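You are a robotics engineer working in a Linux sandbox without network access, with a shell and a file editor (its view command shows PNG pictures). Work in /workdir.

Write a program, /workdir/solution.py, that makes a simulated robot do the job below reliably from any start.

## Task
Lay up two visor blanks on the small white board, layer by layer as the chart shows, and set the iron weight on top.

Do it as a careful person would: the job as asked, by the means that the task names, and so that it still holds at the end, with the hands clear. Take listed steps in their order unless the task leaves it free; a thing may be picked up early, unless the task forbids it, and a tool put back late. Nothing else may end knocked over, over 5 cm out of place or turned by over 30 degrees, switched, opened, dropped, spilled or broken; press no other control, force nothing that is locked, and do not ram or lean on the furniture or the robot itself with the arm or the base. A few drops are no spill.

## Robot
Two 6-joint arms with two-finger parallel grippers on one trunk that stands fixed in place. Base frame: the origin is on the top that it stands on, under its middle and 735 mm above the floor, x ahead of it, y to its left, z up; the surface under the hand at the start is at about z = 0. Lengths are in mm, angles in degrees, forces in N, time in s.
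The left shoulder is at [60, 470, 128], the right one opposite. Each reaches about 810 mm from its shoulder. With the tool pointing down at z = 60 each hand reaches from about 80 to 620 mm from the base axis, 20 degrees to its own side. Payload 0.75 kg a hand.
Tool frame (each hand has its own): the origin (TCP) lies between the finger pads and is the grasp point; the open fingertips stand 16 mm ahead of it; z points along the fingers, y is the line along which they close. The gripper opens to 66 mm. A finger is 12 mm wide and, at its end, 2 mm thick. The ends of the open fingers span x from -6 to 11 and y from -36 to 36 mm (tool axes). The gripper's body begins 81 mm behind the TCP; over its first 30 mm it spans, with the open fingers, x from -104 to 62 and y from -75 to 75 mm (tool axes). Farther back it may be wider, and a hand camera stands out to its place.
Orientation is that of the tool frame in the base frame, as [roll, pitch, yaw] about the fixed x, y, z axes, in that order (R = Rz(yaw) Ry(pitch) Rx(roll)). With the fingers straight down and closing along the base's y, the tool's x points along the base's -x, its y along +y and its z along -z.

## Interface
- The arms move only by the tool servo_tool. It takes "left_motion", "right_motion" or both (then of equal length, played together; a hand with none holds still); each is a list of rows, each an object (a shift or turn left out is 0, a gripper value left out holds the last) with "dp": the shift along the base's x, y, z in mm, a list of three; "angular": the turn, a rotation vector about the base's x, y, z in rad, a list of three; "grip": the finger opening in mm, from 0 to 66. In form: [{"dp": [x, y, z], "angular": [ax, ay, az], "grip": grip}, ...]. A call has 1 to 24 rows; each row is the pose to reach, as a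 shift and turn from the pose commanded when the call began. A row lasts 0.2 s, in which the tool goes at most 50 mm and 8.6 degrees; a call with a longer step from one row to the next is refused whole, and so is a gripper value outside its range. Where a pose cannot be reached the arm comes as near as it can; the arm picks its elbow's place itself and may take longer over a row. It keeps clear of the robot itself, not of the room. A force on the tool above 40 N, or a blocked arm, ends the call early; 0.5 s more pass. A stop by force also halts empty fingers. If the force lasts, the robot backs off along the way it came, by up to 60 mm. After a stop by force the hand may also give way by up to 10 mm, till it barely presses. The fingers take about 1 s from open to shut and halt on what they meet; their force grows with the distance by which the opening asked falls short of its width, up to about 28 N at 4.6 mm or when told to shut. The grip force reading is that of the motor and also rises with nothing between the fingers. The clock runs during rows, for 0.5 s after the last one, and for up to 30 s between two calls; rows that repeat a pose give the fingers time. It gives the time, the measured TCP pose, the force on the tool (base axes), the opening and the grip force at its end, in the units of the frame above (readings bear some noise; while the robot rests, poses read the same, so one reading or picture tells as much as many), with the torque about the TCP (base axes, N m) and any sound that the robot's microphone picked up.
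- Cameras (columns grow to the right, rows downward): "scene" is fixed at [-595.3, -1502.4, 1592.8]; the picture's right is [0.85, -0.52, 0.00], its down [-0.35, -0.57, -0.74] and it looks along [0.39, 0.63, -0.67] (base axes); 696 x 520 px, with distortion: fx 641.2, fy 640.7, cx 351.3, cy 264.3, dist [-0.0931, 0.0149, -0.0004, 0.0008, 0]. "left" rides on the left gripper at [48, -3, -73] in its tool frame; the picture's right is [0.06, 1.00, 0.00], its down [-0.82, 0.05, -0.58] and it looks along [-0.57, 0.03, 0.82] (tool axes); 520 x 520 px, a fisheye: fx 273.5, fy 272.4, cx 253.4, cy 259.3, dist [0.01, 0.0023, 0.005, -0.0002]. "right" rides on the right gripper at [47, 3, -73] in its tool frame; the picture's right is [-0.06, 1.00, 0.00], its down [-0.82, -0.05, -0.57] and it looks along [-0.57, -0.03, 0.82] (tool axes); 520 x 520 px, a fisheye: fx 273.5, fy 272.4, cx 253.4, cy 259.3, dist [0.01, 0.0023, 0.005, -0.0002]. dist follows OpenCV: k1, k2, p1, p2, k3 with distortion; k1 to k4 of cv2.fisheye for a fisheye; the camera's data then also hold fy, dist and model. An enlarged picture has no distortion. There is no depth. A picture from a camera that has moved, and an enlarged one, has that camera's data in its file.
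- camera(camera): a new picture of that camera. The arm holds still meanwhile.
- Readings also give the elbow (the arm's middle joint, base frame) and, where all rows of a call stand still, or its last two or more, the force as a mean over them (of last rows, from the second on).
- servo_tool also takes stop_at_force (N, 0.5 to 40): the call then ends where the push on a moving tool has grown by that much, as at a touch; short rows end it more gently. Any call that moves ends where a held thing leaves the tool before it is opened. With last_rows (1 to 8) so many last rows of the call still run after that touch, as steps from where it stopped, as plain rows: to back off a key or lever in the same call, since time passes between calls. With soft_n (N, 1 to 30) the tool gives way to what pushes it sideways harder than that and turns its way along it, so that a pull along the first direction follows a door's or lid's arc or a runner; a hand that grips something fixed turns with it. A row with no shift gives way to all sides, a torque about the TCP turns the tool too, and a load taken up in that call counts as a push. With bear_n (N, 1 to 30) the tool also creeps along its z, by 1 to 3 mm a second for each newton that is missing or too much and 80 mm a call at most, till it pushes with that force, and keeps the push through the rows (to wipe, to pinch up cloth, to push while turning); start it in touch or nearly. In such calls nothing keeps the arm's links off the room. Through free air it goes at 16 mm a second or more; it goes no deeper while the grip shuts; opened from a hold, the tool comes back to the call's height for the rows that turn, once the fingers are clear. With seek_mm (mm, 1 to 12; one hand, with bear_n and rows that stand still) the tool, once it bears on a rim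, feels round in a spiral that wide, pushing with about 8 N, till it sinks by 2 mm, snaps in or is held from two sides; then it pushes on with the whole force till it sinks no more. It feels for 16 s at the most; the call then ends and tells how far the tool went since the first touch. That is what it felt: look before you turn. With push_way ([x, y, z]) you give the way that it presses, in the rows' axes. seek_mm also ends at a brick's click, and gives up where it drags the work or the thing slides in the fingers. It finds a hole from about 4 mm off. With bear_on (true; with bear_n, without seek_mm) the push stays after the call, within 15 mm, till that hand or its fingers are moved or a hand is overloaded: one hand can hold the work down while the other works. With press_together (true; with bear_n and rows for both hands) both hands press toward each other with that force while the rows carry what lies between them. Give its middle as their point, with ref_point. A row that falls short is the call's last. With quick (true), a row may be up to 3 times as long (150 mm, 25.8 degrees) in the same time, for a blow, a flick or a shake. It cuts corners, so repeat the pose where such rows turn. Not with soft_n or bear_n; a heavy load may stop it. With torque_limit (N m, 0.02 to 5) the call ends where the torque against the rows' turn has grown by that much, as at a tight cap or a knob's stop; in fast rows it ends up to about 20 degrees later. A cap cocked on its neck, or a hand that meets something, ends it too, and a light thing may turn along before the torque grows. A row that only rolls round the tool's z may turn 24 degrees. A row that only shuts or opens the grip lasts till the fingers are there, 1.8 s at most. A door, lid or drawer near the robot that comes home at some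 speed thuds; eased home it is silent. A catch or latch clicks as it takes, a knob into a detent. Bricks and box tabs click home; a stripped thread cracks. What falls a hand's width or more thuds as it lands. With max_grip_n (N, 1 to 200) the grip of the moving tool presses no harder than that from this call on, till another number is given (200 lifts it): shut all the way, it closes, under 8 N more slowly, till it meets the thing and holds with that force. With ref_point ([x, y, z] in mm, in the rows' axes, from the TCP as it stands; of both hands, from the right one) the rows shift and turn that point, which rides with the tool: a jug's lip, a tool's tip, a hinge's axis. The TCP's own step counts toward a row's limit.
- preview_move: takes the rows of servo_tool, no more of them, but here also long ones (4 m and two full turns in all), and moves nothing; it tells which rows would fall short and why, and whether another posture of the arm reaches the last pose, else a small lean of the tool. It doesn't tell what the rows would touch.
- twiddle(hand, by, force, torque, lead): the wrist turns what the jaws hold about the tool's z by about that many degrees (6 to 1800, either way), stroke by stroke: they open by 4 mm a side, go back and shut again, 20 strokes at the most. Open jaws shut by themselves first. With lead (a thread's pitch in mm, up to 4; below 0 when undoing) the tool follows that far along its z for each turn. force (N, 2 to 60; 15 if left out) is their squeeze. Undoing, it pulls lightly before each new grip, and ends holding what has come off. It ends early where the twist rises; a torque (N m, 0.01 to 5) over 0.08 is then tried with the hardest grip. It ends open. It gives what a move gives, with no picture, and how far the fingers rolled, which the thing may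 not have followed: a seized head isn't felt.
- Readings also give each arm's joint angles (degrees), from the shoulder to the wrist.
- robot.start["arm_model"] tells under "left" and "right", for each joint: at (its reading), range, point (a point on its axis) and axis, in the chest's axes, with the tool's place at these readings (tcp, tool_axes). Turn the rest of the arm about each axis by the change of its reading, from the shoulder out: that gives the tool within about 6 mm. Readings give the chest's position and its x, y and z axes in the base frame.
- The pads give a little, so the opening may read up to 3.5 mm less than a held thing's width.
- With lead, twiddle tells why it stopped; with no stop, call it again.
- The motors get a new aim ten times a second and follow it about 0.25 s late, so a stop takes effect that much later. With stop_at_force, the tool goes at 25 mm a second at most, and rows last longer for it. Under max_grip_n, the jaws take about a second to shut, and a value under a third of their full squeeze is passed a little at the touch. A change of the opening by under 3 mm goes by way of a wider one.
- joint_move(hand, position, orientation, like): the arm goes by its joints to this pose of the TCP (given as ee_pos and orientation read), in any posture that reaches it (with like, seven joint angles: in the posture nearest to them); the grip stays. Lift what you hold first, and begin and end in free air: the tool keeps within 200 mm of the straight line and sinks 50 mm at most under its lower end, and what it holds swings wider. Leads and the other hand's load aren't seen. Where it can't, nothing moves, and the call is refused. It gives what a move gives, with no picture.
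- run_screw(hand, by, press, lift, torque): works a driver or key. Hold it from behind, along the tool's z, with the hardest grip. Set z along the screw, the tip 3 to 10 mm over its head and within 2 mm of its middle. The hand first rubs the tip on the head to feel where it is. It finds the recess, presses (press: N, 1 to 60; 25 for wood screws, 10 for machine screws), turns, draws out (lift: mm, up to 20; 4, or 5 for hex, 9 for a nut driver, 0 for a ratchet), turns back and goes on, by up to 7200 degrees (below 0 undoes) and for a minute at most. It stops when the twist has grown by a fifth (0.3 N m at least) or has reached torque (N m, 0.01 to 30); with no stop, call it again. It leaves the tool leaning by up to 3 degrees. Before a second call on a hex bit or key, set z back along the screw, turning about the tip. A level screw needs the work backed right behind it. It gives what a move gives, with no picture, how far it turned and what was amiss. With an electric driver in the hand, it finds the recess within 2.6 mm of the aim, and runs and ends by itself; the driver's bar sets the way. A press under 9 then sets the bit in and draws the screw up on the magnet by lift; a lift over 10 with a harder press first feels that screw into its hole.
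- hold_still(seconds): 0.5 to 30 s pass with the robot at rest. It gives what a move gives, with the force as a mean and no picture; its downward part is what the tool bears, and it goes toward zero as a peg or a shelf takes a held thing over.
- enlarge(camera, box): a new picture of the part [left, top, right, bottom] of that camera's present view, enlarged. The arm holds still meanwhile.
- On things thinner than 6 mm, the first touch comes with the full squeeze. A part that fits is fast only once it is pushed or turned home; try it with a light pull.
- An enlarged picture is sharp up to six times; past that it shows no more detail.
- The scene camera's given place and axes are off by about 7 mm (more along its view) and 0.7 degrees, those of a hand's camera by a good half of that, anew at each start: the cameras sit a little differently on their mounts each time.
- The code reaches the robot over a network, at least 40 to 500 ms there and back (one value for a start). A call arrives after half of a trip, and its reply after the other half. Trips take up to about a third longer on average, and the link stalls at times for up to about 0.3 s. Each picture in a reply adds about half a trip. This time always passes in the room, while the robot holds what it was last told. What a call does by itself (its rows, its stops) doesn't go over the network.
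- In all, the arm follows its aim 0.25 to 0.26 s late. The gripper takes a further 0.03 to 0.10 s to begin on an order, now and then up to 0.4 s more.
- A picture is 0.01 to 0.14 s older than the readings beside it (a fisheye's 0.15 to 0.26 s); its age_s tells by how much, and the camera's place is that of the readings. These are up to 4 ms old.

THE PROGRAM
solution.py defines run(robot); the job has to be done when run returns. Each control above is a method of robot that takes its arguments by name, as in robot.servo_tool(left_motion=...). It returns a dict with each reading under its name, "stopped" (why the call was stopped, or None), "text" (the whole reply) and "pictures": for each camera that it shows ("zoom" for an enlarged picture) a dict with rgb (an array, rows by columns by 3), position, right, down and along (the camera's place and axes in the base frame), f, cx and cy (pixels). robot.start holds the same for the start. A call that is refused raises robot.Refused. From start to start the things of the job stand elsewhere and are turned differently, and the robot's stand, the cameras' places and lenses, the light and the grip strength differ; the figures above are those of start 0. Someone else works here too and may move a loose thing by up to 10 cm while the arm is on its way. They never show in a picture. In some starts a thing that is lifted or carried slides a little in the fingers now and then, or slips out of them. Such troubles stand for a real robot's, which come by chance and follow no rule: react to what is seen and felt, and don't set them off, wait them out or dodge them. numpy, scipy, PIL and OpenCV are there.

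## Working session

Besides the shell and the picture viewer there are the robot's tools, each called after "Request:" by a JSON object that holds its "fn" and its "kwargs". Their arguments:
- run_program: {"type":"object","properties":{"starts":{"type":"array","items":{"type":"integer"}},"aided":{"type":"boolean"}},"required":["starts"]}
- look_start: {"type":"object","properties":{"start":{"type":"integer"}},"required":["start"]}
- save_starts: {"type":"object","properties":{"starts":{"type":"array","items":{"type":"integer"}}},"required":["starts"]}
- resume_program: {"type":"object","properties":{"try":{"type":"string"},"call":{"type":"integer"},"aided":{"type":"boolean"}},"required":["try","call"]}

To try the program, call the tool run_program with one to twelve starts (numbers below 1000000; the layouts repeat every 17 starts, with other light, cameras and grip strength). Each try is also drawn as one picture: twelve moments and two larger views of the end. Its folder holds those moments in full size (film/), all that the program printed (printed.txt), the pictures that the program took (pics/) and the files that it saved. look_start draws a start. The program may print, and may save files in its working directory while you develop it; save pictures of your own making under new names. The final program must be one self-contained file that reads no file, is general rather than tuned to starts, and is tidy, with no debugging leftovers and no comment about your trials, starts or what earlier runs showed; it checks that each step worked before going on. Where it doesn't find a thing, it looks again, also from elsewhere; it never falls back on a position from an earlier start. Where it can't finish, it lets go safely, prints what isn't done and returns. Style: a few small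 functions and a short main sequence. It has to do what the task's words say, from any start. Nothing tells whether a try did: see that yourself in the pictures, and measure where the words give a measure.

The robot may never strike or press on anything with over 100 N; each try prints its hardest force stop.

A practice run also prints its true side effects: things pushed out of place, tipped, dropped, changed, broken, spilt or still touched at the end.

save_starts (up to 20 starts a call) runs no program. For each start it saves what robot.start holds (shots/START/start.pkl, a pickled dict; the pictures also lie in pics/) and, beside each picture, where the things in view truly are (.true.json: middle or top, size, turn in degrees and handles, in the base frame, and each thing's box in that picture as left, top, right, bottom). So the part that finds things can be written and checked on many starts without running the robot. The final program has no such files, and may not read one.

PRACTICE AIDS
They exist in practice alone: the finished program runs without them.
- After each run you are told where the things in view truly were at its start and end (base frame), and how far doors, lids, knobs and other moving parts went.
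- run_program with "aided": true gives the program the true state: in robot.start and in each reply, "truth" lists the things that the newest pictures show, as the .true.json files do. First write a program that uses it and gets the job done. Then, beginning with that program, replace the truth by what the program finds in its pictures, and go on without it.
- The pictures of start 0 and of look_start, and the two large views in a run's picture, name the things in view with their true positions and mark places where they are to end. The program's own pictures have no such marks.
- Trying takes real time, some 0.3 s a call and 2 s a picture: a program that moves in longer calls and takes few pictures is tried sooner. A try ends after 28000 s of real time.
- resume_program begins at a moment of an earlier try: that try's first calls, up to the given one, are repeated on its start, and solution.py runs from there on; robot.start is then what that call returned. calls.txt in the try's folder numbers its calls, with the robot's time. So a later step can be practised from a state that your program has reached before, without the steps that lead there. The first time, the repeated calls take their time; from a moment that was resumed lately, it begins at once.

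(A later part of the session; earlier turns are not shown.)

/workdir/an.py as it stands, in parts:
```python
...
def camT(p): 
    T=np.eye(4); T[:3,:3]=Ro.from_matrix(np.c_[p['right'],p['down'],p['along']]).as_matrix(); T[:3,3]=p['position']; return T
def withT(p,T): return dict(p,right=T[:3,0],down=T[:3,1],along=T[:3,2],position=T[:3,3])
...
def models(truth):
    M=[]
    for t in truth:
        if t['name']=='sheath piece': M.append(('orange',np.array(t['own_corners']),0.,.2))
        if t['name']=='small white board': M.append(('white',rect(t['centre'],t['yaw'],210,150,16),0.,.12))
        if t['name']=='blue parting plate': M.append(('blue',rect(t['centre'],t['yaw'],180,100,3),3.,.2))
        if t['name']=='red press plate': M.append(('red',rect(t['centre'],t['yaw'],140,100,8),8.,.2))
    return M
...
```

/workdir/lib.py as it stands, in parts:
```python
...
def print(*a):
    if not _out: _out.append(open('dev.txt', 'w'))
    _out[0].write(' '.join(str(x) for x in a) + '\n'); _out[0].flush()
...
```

View /workdir/view/m.png

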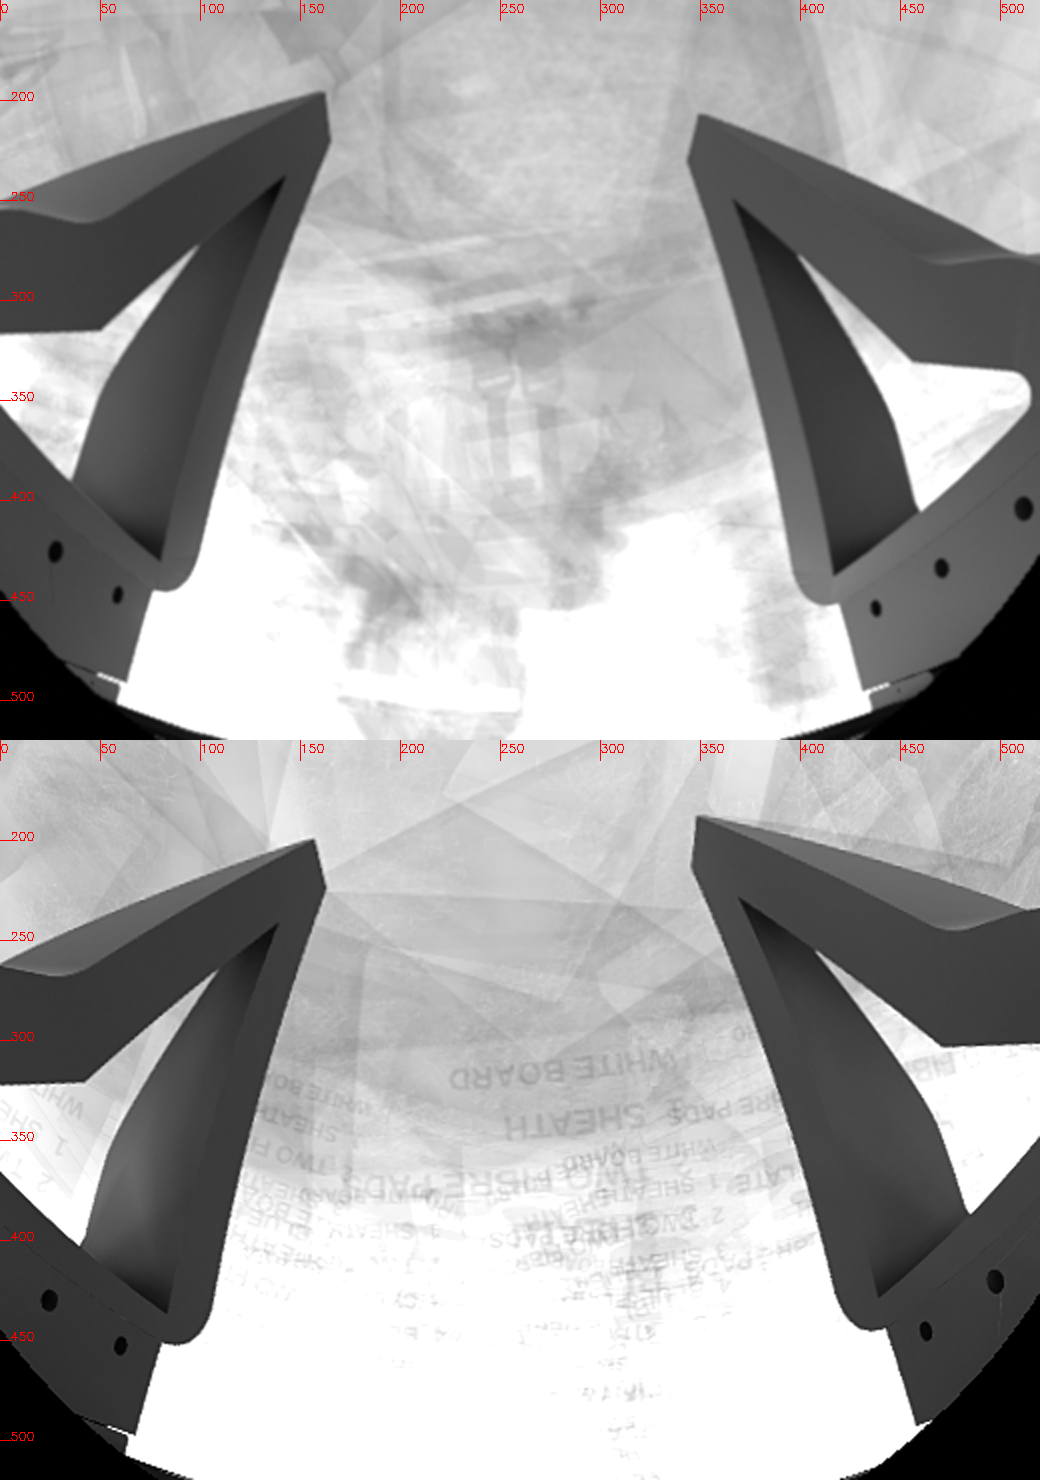

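```bash
mkdir -p /workdir/src; cd /workdir/src; cat > 10_geom.py <<'EOF'
import cv2
import numpy as np
from scipy.ndimage import map_coordinates
from scipy.optimize import least_squares
from scipy.spatial.transform import Rotation


class Trouble(Exception):
    """A step did not work out."""


# ---------------------------------------------------------------- poses (4 x 4, mm, degrees)

def shift(x=0.0, y=0.0, z=0.0):
    pose = np.eye(4)
    pose[:3, 3] = x, y, z
    return pose


def turn(axis, degrees):
    i, j = {"x": (1, 2), "y": (2, 0), "z": (0, 1)}[axis]
    c, s = np.cos(np.radians(degrees)), np.sin(np.radians(degrees))
    pose = np.eye(4)
    pose[[i, i, j, j], [i, j, i, j]] = c, -s, s, c
    return pose


def twist(values):
    """The pose for a shift and a rotation vector, six numbers in all."""
    pose = shift(*values[:3])
    pose[:3, :3] = cv2.Rodrigues(np.radians(values[3:6]))[0]
    return pose


def apply(pose, points):
    return np.asarray(points, float) @ pose[:3, :3].T + pose[:3, 3]


def gap(start, end):
    """Shift (mm) and rotation vector (rad) from one pose to another, in base axes."""
    return end[:3, 3] - start[:3, 3], Rotation.from_matrix(end[:3, :3] @ start[:3, :3].T).as_rotvec()


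def heading(vector):
    return np.degrees(np.arctan2(vector[1], vector[0]))


def wrap(angle, period=360):
    return (angle + period / 2) % period - period / 2


def leaning(way, lean, spin):
    """Fingers down, spun about the vertical, their tips then swung out towards a heading."""
    return turn("z", way) @ turn("y", -lean) @ turn("z", spin - way) @ turn("y", 180)


inverse, norm = np.linalg.inv, np.linalg.norm

EOF
cat > 20_arm.py <<'EOF'

# ---------------------------------------------------------------- the arms

JOINTS = [0, 1, 3, 4, 5, 6]                     # the six real ones among the seven readings
LOWEST = np.array([-120, -90, 12, -160, 14, -165])
HIGHEST = np.array([120, 64, 168, 160, 120, 165])
UPPER_ARM, FOREARM, WRIST = np.array([60.0, 0.0, 300.0]), 300.0, 199.7
OPEN = 66.0


class Arm:
    """One arm. Its poses and joint angles are the true ones: readings plus calibrated offsets."""

    def __init__(self, robot, side):
        self.robot, self.side, self.sign = robot, side, 1 if side == "right" else -1
        self.shoulder = np.add(robot.start["arm_model"][side]["point"][1], robot.start["chest position"])
        self.offset = np.zeros(6)
        self.note(robot.start)
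        self.aim = self.reading.copy()          # what the motors were last told
        self.mount = inverse(self.pose) @ camera_pose(robot.start["pictures"][side])
        self.load = np.zeros((0, 4))            # balls that stand for a held thing, in tool axes

    def note(self, reply):
        self.reading = np.array(reply[self.side + "_joint angles"])[JOINTS]
        self.width = reply[self.side + "_grip_width"]
        self.reply = reply

    @property
    def q(self):
        return self.reading + self.offset

    @property
    def pose(self):
        return self.tool(self.q)

    def elbow(self, q):
        return shift(*self.shoulder) @ turn("z", self.sign * q[0]) @ turn("y", q[1]) @ shift(*UPPER_ARM) @ turn("y", q[2])

    def tool(self, q):
        wrist = turn("z", self.sign * q[3]) @ turn("y", q[4]) @ turn("z", self.sign * q[5])
        return self.elbow(q) @ shift(z=FOREARM) @ wrist @ shift(z=WRIST)

    def joints(self, pose):
        """Joint angles for a tool pose, or None where it is out of reach."""
        to_wrist = apply(pose, [0, 0, -WRIST]) - self.shoulder
        far, upper = norm(to_wrist), norm(UPPER_ARM)
        if not 120 < far < upper + FOREARM - 8:
            return None
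        kink = np.arctan2(UPPER_ARM[0], UPPER_ARM[2])
        bend = np.arccos((far ** 2 - upper ** 2 - FOREARM ** 2) / (2 * upper * FOREARM)) + kink
        dip = np.arccos(to_wrist[2] / far) - np.arccos((far ** 2 + upper ** 2 - FOREARM ** 2) / (2 * upper * far)) - kink
        q = [self.sign * heading(to_wrist), np.degrees(dip), np.degrees(bend)]
        rest = self.elbow(q)[:3, :3].T @ pose[:3, :3]
        q = np.r_[q, self.sign * heading(rest[:, 2]), np.degrees(np.arccos(np.clip(rest[2, 2], -1, 1))),
                  self.sign * heading([-rest[2, 0], rest[2, 1]])]
        return q if np.all((LOWEST < q) & (q < HIGHEST)) else None

    def play(self, aims, grip=None, **options):
        """Send motor aims as rows; returns why the robot stopped, or None."""
        for first in range(0, len(aims), 24):
            batch, start = aims[first:first + 24], self.tool(self.aim)
            rows = [dict(zip(("dp", "angular"), (part.tolist() for part in gap(start, self.tool(q))))) for q in batch]
            if grip is not None:
                for row, width in zip(rows, np.broadcast_to(grip, len(aims))[first:]):
                    row["grip"] = float(width)
            reply = self.robot.servo_tool(**{self.side + "_motion": rows}, **options)
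            self.note(reply)
            self.aim = np.array(batch[-1])
            if reply["stopped"] or "out of reach" in reply["text"]:
                self.aim = self.reading.copy()
                return reply["stopped"] or "out of reach"
        return None

    def sweep(self, goal, pace=30.0, grip=None, **options):
        """Go by the joints to these angles, easing in and out, at about pace mm a row."""
        aim = goal - self.offset
        poses = [self.tool(q) for q in np.linspace(self.aim, aim, 7)]
        steps = [gap(a, b) for a, b in zip(poses, poses[1:])]
        length = 6 * max(max(norm(move), 5.5 * np.degrees(norm(spin))) for move, spin in steps)
        count = int(1.25 * max(length, 3 * np.abs(aim - self.aim).max()) / pace) + 2
        part = np.linspace(0, 1, count + 1)[1:]
        part = 0.5 * part + 0.5 * (3 - 2 * part) * part ** 2
        return self.play([self.aim + f * (aim - self.aim) for f in np.r_[part, 1.0]], grip, **options)

    def settle(self, goal, within=1.5, tries=6):
        """Lead the aim past the goal until the sticky joints have really got there."""
        for _ in range(tries):
            move, spin = gap(self.pose, self.tool(goal))
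            if norm(move) < within and np.degrees(norm(spin)) < within / 2:
                break
            self.play([self.aim + np.clip(goal - self.q, -2, 2)] * 2)

    def look(self):
        return View(self, self.robot.camera(camera=self.side)["pictures"][self.side])

EOF
cat > 30_see.py <<'EOF'

# ---------------------------------------------------------------- seeing

# length, width and height of the outline, the colour cue that shows it, and that cue's usual step
KINDS = {
    "white board": (210, 150, 16, "white", 0.45),
    "sheath": (140, 100, 1, "tan", 0.45),
    "fibre pad": (84, 52, 6, "tan", 0.4),
    "blue plate": (180, 100, 3, "blue", 0.5),
    "red plate": (140, 100, 8, "red", 0.4),
}
# one open finger as the hand camera sees it: back of the finger, the two tip corners, gripping face
FINGER = np.array([[17.0, 56.0, -22.0], [10.3, 34.0, 16.0], [0.8, 33.0, 16.0], [-8.0, 33.0, -45.0]])


def camera_pose(picture):
    pose = shift(*picture["position"])
    pose[:3, :3] = Rotation.from_matrix(np.c_[picture["right"], picture["down"], picture["along"]]).as_matrix()
    return pose


class Thing:
    """A thing of the job; its pose is that of the middle of its underside, x along its length."""

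    def __init__(self, kind, pose):
        self.kind, self.pose, self.size = kind, pose, np.array(KINDS[kind][:3], float)

    @property
    def place(self):
        return self.pose[:3, 3]

    @property
    def yaw(self):
        return heading(self.pose[:, 0])

    def outline(self, count):
        """Points round its top and their outward directions, count to a side, in its own axes."""
        along = np.linspace(-0.43, 0.43, count)
        ways = np.repeat([[1, 0, 0], [0, 1, 0], [-1, 0, 0], [0, -1, 0]], count, axis=0)
        points = ways / 2 + np.cross([0, 0, 1], ways) * np.tile(along, 4)[:, None] + [0, 0, 1]
        return points * self.size, ways


class View:
    """A hand camera's picture with the joint readings that belong to it."""

    def __init__(self, arm, picture):
        self.arm, self.lens, self.reading, self.width = arm, picture, arm.reading.copy(), arm.width
        r, g, b = np.log(cv2.GaussianBlur(picture["rgb"].astype(np.float32), (0, 0), 0.8) + 4).transpose(2, 0, 1)
        self.cues = {"white": np.minimum(np.minimum(r, g), b), "tan": g - b, "blue": b - r, "red": r - g}

    @property
    def pose(self):
        return self.arm.tool(self.reading + self.arm.offset) @ self.arm.mount

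    def project(self, points, camera=None):
        x, y, z = apply(inverse(self.pose if camera is None else camera), points).T
        radial = np.hypot(x, y) + 1e-9
        angle = np.arctan2(radial, z)
        scale = angle * np.polyval([*self.lens["dist"][3::-1], 1], np.minimum(angle, 1.5) ** 2) / radial
        return np.stack([self.lens["f"] * scale * x + self.lens["cx"], self.lens["fy"] * scale * y + self.lens["cy"]], -1)

    def cue(self, name):
        """A colour cue, NaN where the fingers or the lens rim are in the way."""
        hidden = np.ones(self.lens["rgb"].shape[:2], np.uint8)
        cv2.circle(hidden, (int(self.lens["cx"]), int(self.lens["cy"])), int(1.06 * self.lens["f"]), 0, -1)
        fingers = np.zeros_like(hidden)
        for side in (1, -1):
            shape = (FINGER - [0, (OPEN - self.width) / 2, 0]) * [1, side, 1]
            edge = self.project(np.vstack([np.linspace(a, b, 6) for a, b in zip(shape, shape[1:])]), self.arm.mount)
            rim = self.lens["cx"] + 400 * side
            cv2.fillPoly(fingers, [np.vstack([[rim, edge[0, 1]], edge, [edge[-1, 0], 600], [rim, 600]]).astype(np.int32)], 1)
        hidden |= cv2.dilate(fingers, np.ones((11, 11), np.uint8))
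        hidden[int(self.lens["cy"] + 0.6 * self.lens["f"]):] = 1
        return np.where(hidden, np.nan, self.cues[name]).astype(np.float32)


def search(view, kind, middle, reach, height=0.0, cell=4.0):
    """All places within reach of the middle where the picture shows this outline, best first."""
    thing = Thing(kind, shift(z=height))
    points, ways = thing.outline(7)
    border, cells = int(norm(thing.size) / 2 / cell) + 4, 2 * int(reach / cell) + 1
    axis = (np.arange(cells + 2 * border) - (cells // 2 + border)) * cell
    x, y = np.meshgrid(middle[0] + axis, middle[1] + axis, indexing="ij")
    pixels = view.project(np.c_[x.ravel(), y.ravel(), np.full(x.size, height + thing.size[2])]).astype(np.float32)
    top = cv2.remap(view.cue(KINDS[kind][3]), pixels.reshape(*x.shape, 2), None, cv2.INTER_LINEAR, borderValue=np.nan)
    yaws, scores = np.arange(0, 180, 5), []
    for yaw in yaws:
        inner, outer = ([top[i:i + cells, j:j + cells] for i, j, _ in
                         np.round(apply(turn("z", yaw), points + d * ways) / cell).astype(int) + border] for d in (-7, 8))
        steps = np.nan_to_num(np.clip((np.array(inner) - outer) / KINDS[kind][4], -1, 1), nan=0.35)
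        sides = steps.reshape(4, -1, cells, cells).mean(1)
        scores.append((sides.mean(0) + sides.min(0)) / 2)
    best, found = cv2.blur(np.max(scores, 0), (3, 3)), []
    while best.max() > 0.5:
        i, j = np.unravel_index(best.argmax(), best.shape)
        pose = shift(x[i + border, 0], y[0, j + border], height) @ turn("z", yaws[np.argmax(np.array(scores)[:, i, j])])
        found.append((float(best.max()), Thing(kind, pose)))
        cv2.circle(best, (int(j), int(i)), int(0.8 * thing.size[1] / cell), 0, -1)
    return found


def edges(image, pixels, across, span, least):
    """From each pixel, look across the outline for the place where the image steps down."""
    offsets = np.arange(-span - 2, span + 2.1, 0.5)
    line = pixels[:, None] + offsets[:, None] * across[:, None]
    values = map_coordinates(image, [line[..., 1], line[..., 0]], order=1, cval=np.nan)
    steps = np.nan_to_num(values[:, :-4] - values[:, 4:])
    best = np.argmax(steps * (1 - 0.4 * (offsets[2:-2] / span) ** 2), 1).clip(1, steps.shape[1] - 2)
    before, peak, after = (steps[np.arange(len(pixels)), best + d] for d in (-1, 0, 1))
    fine = np.clip((before - after) / np.minimum(before - 2 * peak + after, -1e-6), -2, 2) / 4
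    clear = np.isfinite(values[:, len(offsets) // 2])
    return pixels + (offsets[best + 2] + fine)[:, None] * across, clear, clear & (peak > least)


def across(view, points, tangents, outward, camera=None):
    """Where points on an edge show, and the unit direction there that crosses the edge outward."""
    pixels = view.project(points, camera)
    normal = (view.project(points + tangents, camera) - pixels) @ [[0, -1], [1, 0]]
    normal *= np.sign(np.sum((view.project(points + outward, camera) - pixels) * normal, 1))[:, None]
    return pixels, normal / (norm(normal, axis=1)[:, None] + 1e-12)


def trace(view, thing, slack):
    """Fit the thing's outline to the picture's edges; slack is how far its tilt may be off, in degrees.

    Moves the thing, and returns the matches (own point, pixel, direction) with the share that fits."""
    cue, step = KINDS[thing.kind][3:]
    image, start, change = view.cue(cue), thing.pose, np.zeros(6)
    spread = np.array([20, 20, 3 * slack, slack, slack, 10])
    for span in (12, 8, 4, 3):
        pose = start @ twist(change)
        points, ways = thing.outline(16)
        facing = np.sum((apply(inverse(pose), view.pose[:3, 3]) - points) * ways, 1) > 3
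        points[facing, 2] = 0
        if cue == "white":                      # a side face may look like the top or like the table
            points, ways = points[~facing], ways[~facing]
        outward = ways @ pose[:3, :3].T
        pixels, normal = across(view, apply(pose, points), np.cross(pose[:3, 2], outward), outward)
        pixels, clear, good = edges(image, pixels, normal, span, 0.25 * step)
        points, pixels, normal, camera = points[good], pixels[good], normal[good], view.pose

        def misfit(values):
            return np.r_[np.sum((view.project(apply(start @ twist(values), points), camera) - pixels) * normal, 1), values / spread]

        fit = least_squares(misfit, change, loss="cauchy", f_scale=max(span / 4, 0.8), x_scale=spread)
        change = fit.x
    pose = start @ twist(change)
    thing.pose = start @ shift(*change[:2]) @ turn("z", change[5])
    thing.loose = pose
    fits = np.abs(fit.fun[:-6]) < 1.5
    return (points[fits], pixels[fits], normal[fits]), fits.sum() / max(clear.sum(), 24)


def fit_mount(arm, views):
    """Find where the camera really sits on the hand, from the open fingers in the mean picture."""
    image = -np.log(np.mean([np.exp(view.cues["white"] + np.maximum(view.cues["tan"], 0)) for view in views], 0))
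    ends = [(shape[i], shape[i + 1], side) for side in (1, -1) for shape in [FINGER * [1, side, 1]] for i in range(3)]
    points = np.vstack([np.linspace(a, b, 14)[2:-2] for a, b, _ in ends])
    tangents = np.repeat([(b - a) / norm(b - a) for a, b, _ in ends], 10, axis=0)
    inside = np.repeat([[5, 43 * side, -5] for _, _, side in ends], 10, axis=0)
    change, view = np.zeros(3), views[0]
    for span in (40, 25, 12, 5, 3):
        pixels, normal = across(view, points, tangents, 0.05 * (points - inside), shift(*change) @ arm.mount)
        pixels, _, good = edges(image, pixels, normal, span, 0.1)
        fit = least_squares(lambda values: np.r_[np.sum((view.project(points, shift(*values) @ arm.mount) - pixels) * normal, 1)[good], values / 5],
                            change, loss="cauchy", f_scale=max(span / 5, 0.8))
        change = fit.x
    return change, (points[good], pixels[good], normal[good]), np.mean(np.abs(fit.fun[:-3]) < 1.5)

EOF
cd /workdir; cat > core.py <<'EOF'
import glob as _g
for _f in sorted(_g.glob('/workdir/src/*.py')): exec(compile(open(_f).read(), _f, 'exec'))
import pickle, json
np.set_printoptions(precision=2, suppress=True, linewidth=200)
class Fake:
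    def __init__(s, st): s.start = st
def start(s):
    st=pickle.load(open(f'/workdir/shots/{s}/start.pkl','rb'))
    st['truth']=json.load(open(f'/workdir/shots/{s}/pics/000_scene.true.json'))['things']
    return st
def overlay(view, things, sc=1, im=None, col=(0,255,0)):
    if im is None: im=cv2.resize(view.lens['rgb'][:,:,::-1],None,fx=sc,fy=sc,interpolation=cv2.INTER_CUBIC)
    for t in things:
        for p in view.project(apply(t.pose,t.outline(12)[0])): cv2.circle(im,tuple(np.round(((p+.5)*sc-.5)*16).astype(int)),14,col,-1,cv2.LINE_AA,4)
    return im
def grid(ims, cols, size=None, out='/workdir/view/m.png'):
    if size: ims=[cv2.resize(i,(size,int(size*i.shape[0]/i.shape[1])),interpolation=cv2.INTER_AREA) for i in ims]
    ims=list(ims)+[ims[0]*0]*(-len(ims)%cols)
    cv2.imwrite(out,np.vstack([np.hstack(ims[r:r+cols]) for r in range(0,len(ims),cols)]))
EOF
cat > a5.py <<'EOF'
from core import *
import core
data=[]
for run in ['006_start8','006_start5','006_start11']:
    L=pickle.load(open(f'runs/{run}/log.pkl','rb'))
    for side in ['left','right']:
        arm=Arm(Fake(L[-1]['rep']),side); vs=[View(arm,l['rep']['pictures'][side]) for l in L[:-1] if l['side']==side]
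        data.append((arm,vs))
for s in range(17):
    st=start(s)
    for side in ['left','right']:
        arm=Arm(Fake(st),side); data.append((arm,[View(arm,st['pictures'][side])]))
for it in range(4):
    R=[fit_mount(a,v) for a,v in data]
    print(np.array([r[2] for r in R]))
    use=[i for i,r in enumerate(R) if r[2]>.5+.1*it]
    F0=core.FINGER.copy()
    def seg(P):
        out=[]
        for p in P:
            side=np.sign(p[1]); q=p*[1,side,1]; best=min(range(3),key=lambda i: norm(np.cross(q-F0[i],F0[i+1]-F0[i]))/norm(F0[i+1]-F0[i]))
            out.append((best,norm(q-F0[best])/norm(F0[best+1]-F0[best]),side))
        return np.array(out)
    S={i:seg(R[i][1][0]) for i in use}
    def f(x):
        F=F0+x[:12].reshape(4,3); out=[]
        for n,i in enumerate(use):
            a,vs=data[i]; y=x[12+6*n:18+6*n]; k=S[i][:,0].astype(int); P=(F[k]+(F[k+1]-F[k])*S[i][:,1:2]); P[:,1]*=S[i][:,2]
            M=shift(*y[:3])@a.mount@twist(np.r_[0,0,0,y[3:]])
            out+=[((vs[0].project(P,M)-R[i][1][1])*R[i][1][2]).sum(1)/.5,y[:3]/3.5,y[3:]/.3]
        pr=np.array([[10,10,.01],[3,1,.05],[3,.05,.05],[10,1,.01]])
        return np.r_[np.concatenate(out),(x[:12].reshape(4,3)/pr).ravel()]
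    x0=np.r_[np.zeros(12),np.concatenate([np.r_[R[i][0],0,0,0] for i in use])]
    r=least_squares(f,x0,loss='soft_l1',max_nfev=12); core.FINGER=F0+r.x[:12].reshape(4,3); print(core.FINGER, np.median(abs(r.fun))*.5)
Y=r.x[12:].reshape(-1,6); print(Y[:6]); print(Y.mean(0),Y.std(0),abs(Y).max(0))
EOF
time python3 a5.py
```

```text
[0.93 0.92 0.95 0.93 0.95 0.87 0.96 0.78 0.81 0.87 0.95 0.95 0.86 0.83 0.9  0.98 0.88 0.83 0.8  0.79 0.88 0.95 0.82 0.88 0.95 0.93 0.89 0.96 0.91 0.79 0.93 0.84 0.89 0.79 0.88 0.93 0.8  0.88 0.74
 0.9 ]
[[ 18.36  51.32 -22.  ]
 [ 11.14  33.31  16.01]
 [  0.96  33.19  16.04]
 [-17.08  37.39 -45.  ]] 0.15782220748947307
[1.   1.   1.   1.   1.   1.   0.95 0.79 1.   0.92 0.91 1.   0.98 0.68 1.   0.98 0.95 0.95 0.77 0.96 0.9  0.96 0.94 0.95 0.98 0.98 0.94 0.98 0.94 0.93 0.95 0.95 0.91 0.86 0.97 0.95 0.85 0.86 0.84
 0.98]
[[ 16.09  50.28 -22.  ]
 [  8.57  33.16  16.01]
 [ -1.72  33.14  16.04]
 [-22.01  38.38 -45.  ]] 0.1503081560356994
[1.   1.   1.   1.   1.   1.   0.95 0.83 1.   0.92 0.93 1.   0.93 0.7  1.   0.98 0.96 0.95 0.81 0.96 0.88 0.98 0.94 0.97 0.96 0.98 0.94 0.98 0.94 0.97 0.95 0.97 0.94 0.9  0.96 0.98 0.87 0.86 0.71
 1.  ]
[[ 15.98  49.85 -22.  ]
 [  8.37  33.11  16.02]
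 [ -1.93  33.09  16.04]
 [-22.43  38.47 -45.  ]] 0.14755912769003324
[1.   1.   1.   1.   1.   1.   0.96 0.83 1.   0.92 0.93 1.   0.93 0.72 1.   0.98 0.96 0.95 0.84 0.94 0.9  0.98 0.94 0.97 0.96 1.   0.93 0.98 0.96 0.93 0.93 0.93 0.95 0.9  0.96 0.95 0.87 0.84 0.71
 1.  ]
[[ 16.14  49.37 -22.  ]
 [  8.4   33.09  16.03]
 [ -1.9   33.06  16.04]
 [-22.13  38.31 -45.  ]] 0.14144074827717845
[[-4.87 -2.23  1.73 -0.3   0.13  0.07]
 [-2.58  1.33  4.02 -0.11 -0.18  0.3 ]
 [ 4.23 -1.12 -3.53  0.25  0.07  0.02]
 [ 1.73  2.98 -3.03 -0.2   0.24  0.08]
 [ 3.48 -1.31 -6.05 -0.32 -0.06 -0.11]
 [-7.86  1.47  3.24  0.01 -0.24  0.02]]
[-0.2  -0.15 -2.22 -0.01  0.04  0.11] [3.72 2.21 5.83 0.23 0.24 0.19] [ 8.37  5.44 26.19  0.5   0.58  0.53]
real	0m40.929s
user	0m48.795s
sys	0m1.166s
```

```bash
cd /workdir && ls -la . src runs && cat src/10_geom.py src/20_arm.py
```

```text
.:
total 84
drwxr-xr-x  8 agent agent 4096 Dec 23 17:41 .
drwxr-xr-x 22 root  root  4096 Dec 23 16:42 ..
-rw-r--r--  1 agent agent  978 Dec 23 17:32 a1.py
-rw-r--r--  1 agent agent 1490 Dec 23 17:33 a2.py
-rw-r--r--  1 agent agent 1084 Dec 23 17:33 a3.py
-rw-r--r--  1 agent agent 1277 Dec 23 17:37 a4.py
-rw-r--r--  1 agent agent 1805 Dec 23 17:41 a5.py
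-rw-r--r--  1 agent agent 5948 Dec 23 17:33 an.py
-rw-r--r--  1 agent agent 1082 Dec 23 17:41 core.py
-rw-r--r--  1 agent agent 1734 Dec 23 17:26 exp.py
-rw-r--r--  1 agent agent 3863 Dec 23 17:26 lib.py
-rw-r--r--  1 agent agent  702 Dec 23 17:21 mont.py
drwxr-xr-x  2 agent agent 4096 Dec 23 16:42 pics
drwxr-xr-x  9 agent agent 4096 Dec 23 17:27 runs
drwxr-xr-x 19 agent agent 4096 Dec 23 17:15 shots
-rw-r--r--  1 agent agent 5597 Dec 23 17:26 solution.py
drwxr-xr-x  2 agent agent 4096 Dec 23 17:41 src
drwxr-xr-x  3 agent agent 4096 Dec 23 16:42 start0
drwxr-xr-x  2 agent agent 4096 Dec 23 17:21 view

runs:
total 36
drwxr-xr-x 9 agent agent 4096 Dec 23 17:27 .
drwxr-xr-x 8 agent agent 4096 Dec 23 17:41 ..
drwxr-xr-x 3 agent agent 4096 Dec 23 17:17 002_start4
drwxr-xr-x 4 agent agent 4096 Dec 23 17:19 003_start2
drwxr-xr-x 4 agent agent 4096 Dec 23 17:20 004_start2
drwxr-xr-x 4 agent agent 4096 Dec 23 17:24 005_start8
drwxr-xr-x 4 agent agent 4096 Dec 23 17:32 006_start11
drwxr-xr-x 4 agent agent 4096 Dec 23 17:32 006_start5
drwxr-xr-x 4 agent agent 4096 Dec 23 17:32 006_start8

src:
total 32
drwxr-xr-x 2 agent agent 4096 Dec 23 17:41 .
drwxr-xr-x 8 agent agent 4096 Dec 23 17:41 ..
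-rw-r--r-- 1 agent agent 1587 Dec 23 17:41 10_geom.py
-rw-r--r-- 1 agent agent 4721 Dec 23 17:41 20_arm.py
-rw-r--r-- 1 agent agent 9258 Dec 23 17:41 30_see.py
import cv2
import numpy as np
from scipy.ndimage import map_coordinates
from scipy.optimize import least_squares
from scipy.spatial.transform import Rotation


class Trouble(Exception):
    """A step did not work out."""


# ---------------------------------------------------------------- poses (4 x 4, mm, degrees)

def shift(x=0.0, y=0.0, z=0.0):
    pose = np.eye(4)
    pose[:3, 3] = x, y, z
    return pose


def turn(axis, degrees):
    i, j = {"x": (1, 2), "y": (2, 0), "z": (0, 1)}[axis]
    c, s = np.cos(np.radians(degrees)), np.sin(np.radians(degrees))
    pose = np.eye(4)
    pose[[i, i, j, j], [i, j, i, j]] = c, -s, s, c
    return pose


def twist(values):
    """The pose for a shift and a rotation vector, six numbers in all."""
    pose = shift(*values[:3])
    pose[:3, :3] = cv2.Rodrigues(np.radians(values[3:6]))[0]
    return pose


def apply(pose, points):
    return np.asarray(points, float) @ pose[:3, :3].T + pose[:3, 3]


def gap(start, end):
    """Shift (mm) and rotation vector (rad) from one pose to another, in base axes."""
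    return end[:3, 3] - start[:3, 3], Rotation.from_matrix(end[:3, :3] @ start[:3, :3].T).as_rotvec()


def heading(vector):
    return np.degrees(np.arctan2(vector[1], vector[0]))


def wrap(angle, period=360):
    return (angle + period / 2) % period - period / 2


def leaning(way, lean, spin):
    """Fingers down, spun about the vertical, their tips then swung out towards a heading."""
    return turn("z", way) @ turn("y", -lean) @ turn("z", spin - way) @ turn("y", 180)


inverse, norm = np.linalg.inv, np.linalg.norm


# ---------------------------------------------------------------- the arms

JOINTS = [0, 1, 3, 4, 5, 6]                     # the six real ones among the seven readings
LOWEST = np.array([-120, -90, 12, -160, 14, -165])
HIGHEST = np.array([120, 64, 168, 160, 120, 165])
UPPER_ARM, FOREARM, WRIST = np.array([60.0, 0.0, 300.0]), 300.0, 199.7
OPEN = 66.0


class Arm:
    """One arm. Its poses and joint angles are the true ones: readings plus calibrated offsets."""

    def __init__(self, robot, side):
        self.robot, self.side, self.sign = robot, side, 1 if side == "right" else -1
        self.shoulder = np.add(robot.start["arm_model"][side]["point"][1], robot.start["chest position"])
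        self.offset = np.zeros(6)
        self.note(robot.start)
        self.aim = self.reading.copy()          # what the motors were last told
        self.mount = inverse(self.pose) @ camera_pose(robot.start["pictures"][side])
        self.load = np.zeros((0, 4))            # balls that stand for a held thing, in tool axes

    def note(self, reply):
        self.reading = np.array(reply[self.side + "_joint angles"])[JOINTS]
        self.width = reply[self.side + "_grip_width"]
        self.reply = reply

    @property
    def q(self):
        return self.reading + self.offset

    @property
    def pose(self):
        return self.tool(self.q)

    def elbow(self, q):
        return shift(*self.shoulder) @ turn("z", self.sign * q[0]) @ turn("y", q[1]) @ shift(*UPPER_ARM) @ turn("y", q[2])

    def tool(self, q):
        wrist = turn("z", self.sign * q[3]) @ turn("y", q[4]) @ turn("z", self.sign * q[5])
        return self.elbow(q) @ shift(z=FOREARM) @ wrist @ shift(z=WRIST)

    def joints(self, pose):
        """Joint angles for a tool pose, or None where it is out of reach."""
        to_wrist = apply(pose, [0, 0, -WRIST]) - self.shoulder
        far, upper = norm(to_wrist), norm(UPPER_ARM)
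        if not 120 < far < upper + FOREARM - 8:
            return None
        kink = np.arctan2(UPPER_ARM[0], UPPER_ARM[2])
        bend = np.arccos((far ** 2 - upper ** 2 - FOREARM ** 2) / (2 * upper * FOREARM)) + kink
        dip = np.arccos(to_wrist[2] / far) - np.arccos((far ** 2 + upper ** 2 - FOREARM ** 2) / (2 * upper * far)) - kink
        q = [self.sign * heading(to_wrist), np.degrees(dip), np.degrees(bend)]
        rest = self.elbow(q)[:3, :3].T @ pose[:3, :3]
        q = np.r_[q, self.sign * heading(rest[:, 2]), np.degrees(np.arccos(np.clip(rest[2, 2], -1, 1))),
                  self.sign * heading([-rest[2, 0], rest[2, 1]])]
        return q if np.all((LOWEST < q) & (q < HIGHEST)) else None

    def play(self, aims, grip=None, **options):
        """Send motor aims as rows; returns why the robot stopped, or None."""
        for first in range(0, len(aims), 24):
            batch, start = aims[first:first + 24], self.tool(self.aim)
            rows = [dict(zip(("dp", "angular"), (part.tolist() for part in gap(start, self.tool(q))))) for q in batch]
            if grip is not None:
                for row, width in zip(rows, np.broadcast_to(grip, len(aims))[first:]):
                    row["grip"] = float(width)
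            reply = self.robot.servo_tool(**{self.side + "_motion": rows}, **options)
            self.note(reply)
            self.aim = np.array(batch[-1])
            if reply["stopped"] or "out of reach" in reply["text"]:
                self.aim = self.reading.copy()
                return reply["stopped"] or "out of reach"
        return None

    def sweep(self, goal, pace=30.0, grip=None, **options):
        """Go by the joints to these angles, easing in and out, at about pace mm a row."""
        aim = goal - self.offset
        poses = [self.tool(q) for q in np.linspace(self.aim, aim, 7)]
        steps = [gap(a, b) for a, b in zip(poses, poses[1:])]
        length = 6 * max(max(norm(move), 5.5 * np.degrees(norm(spin))) for move, spin in steps)
        count = int(1.25 * max(length, 3 * np.abs(aim - self.aim).max()) / pace) + 2
        part = np.linspace(0, 1, count + 1)[1:]
        part = 0.5 * part + 0.5 * (3 - 2 * part) * part ** 2
        return self.play([self.aim + f * (aim - self.aim) for f in np.r_[part, 1.0]], grip, **options)

    def settle(self, goal, within=1.5, tries=6):
        """Lead the aim past the goal until the sticky joints have really got there."""
        for _ in range(tries):
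            move, spin = gap(self.pose, self.tool(goal))
            if norm(move) < within and np.degrees(norm(spin)) < within / 2:
                break
            self.play([self.aim + np.clip(goal - self.q, -2, 2)] * 2)

    def look(self):
        return View(self, self.robot.camera(camera=self.side)["pictures"][self.side])
```

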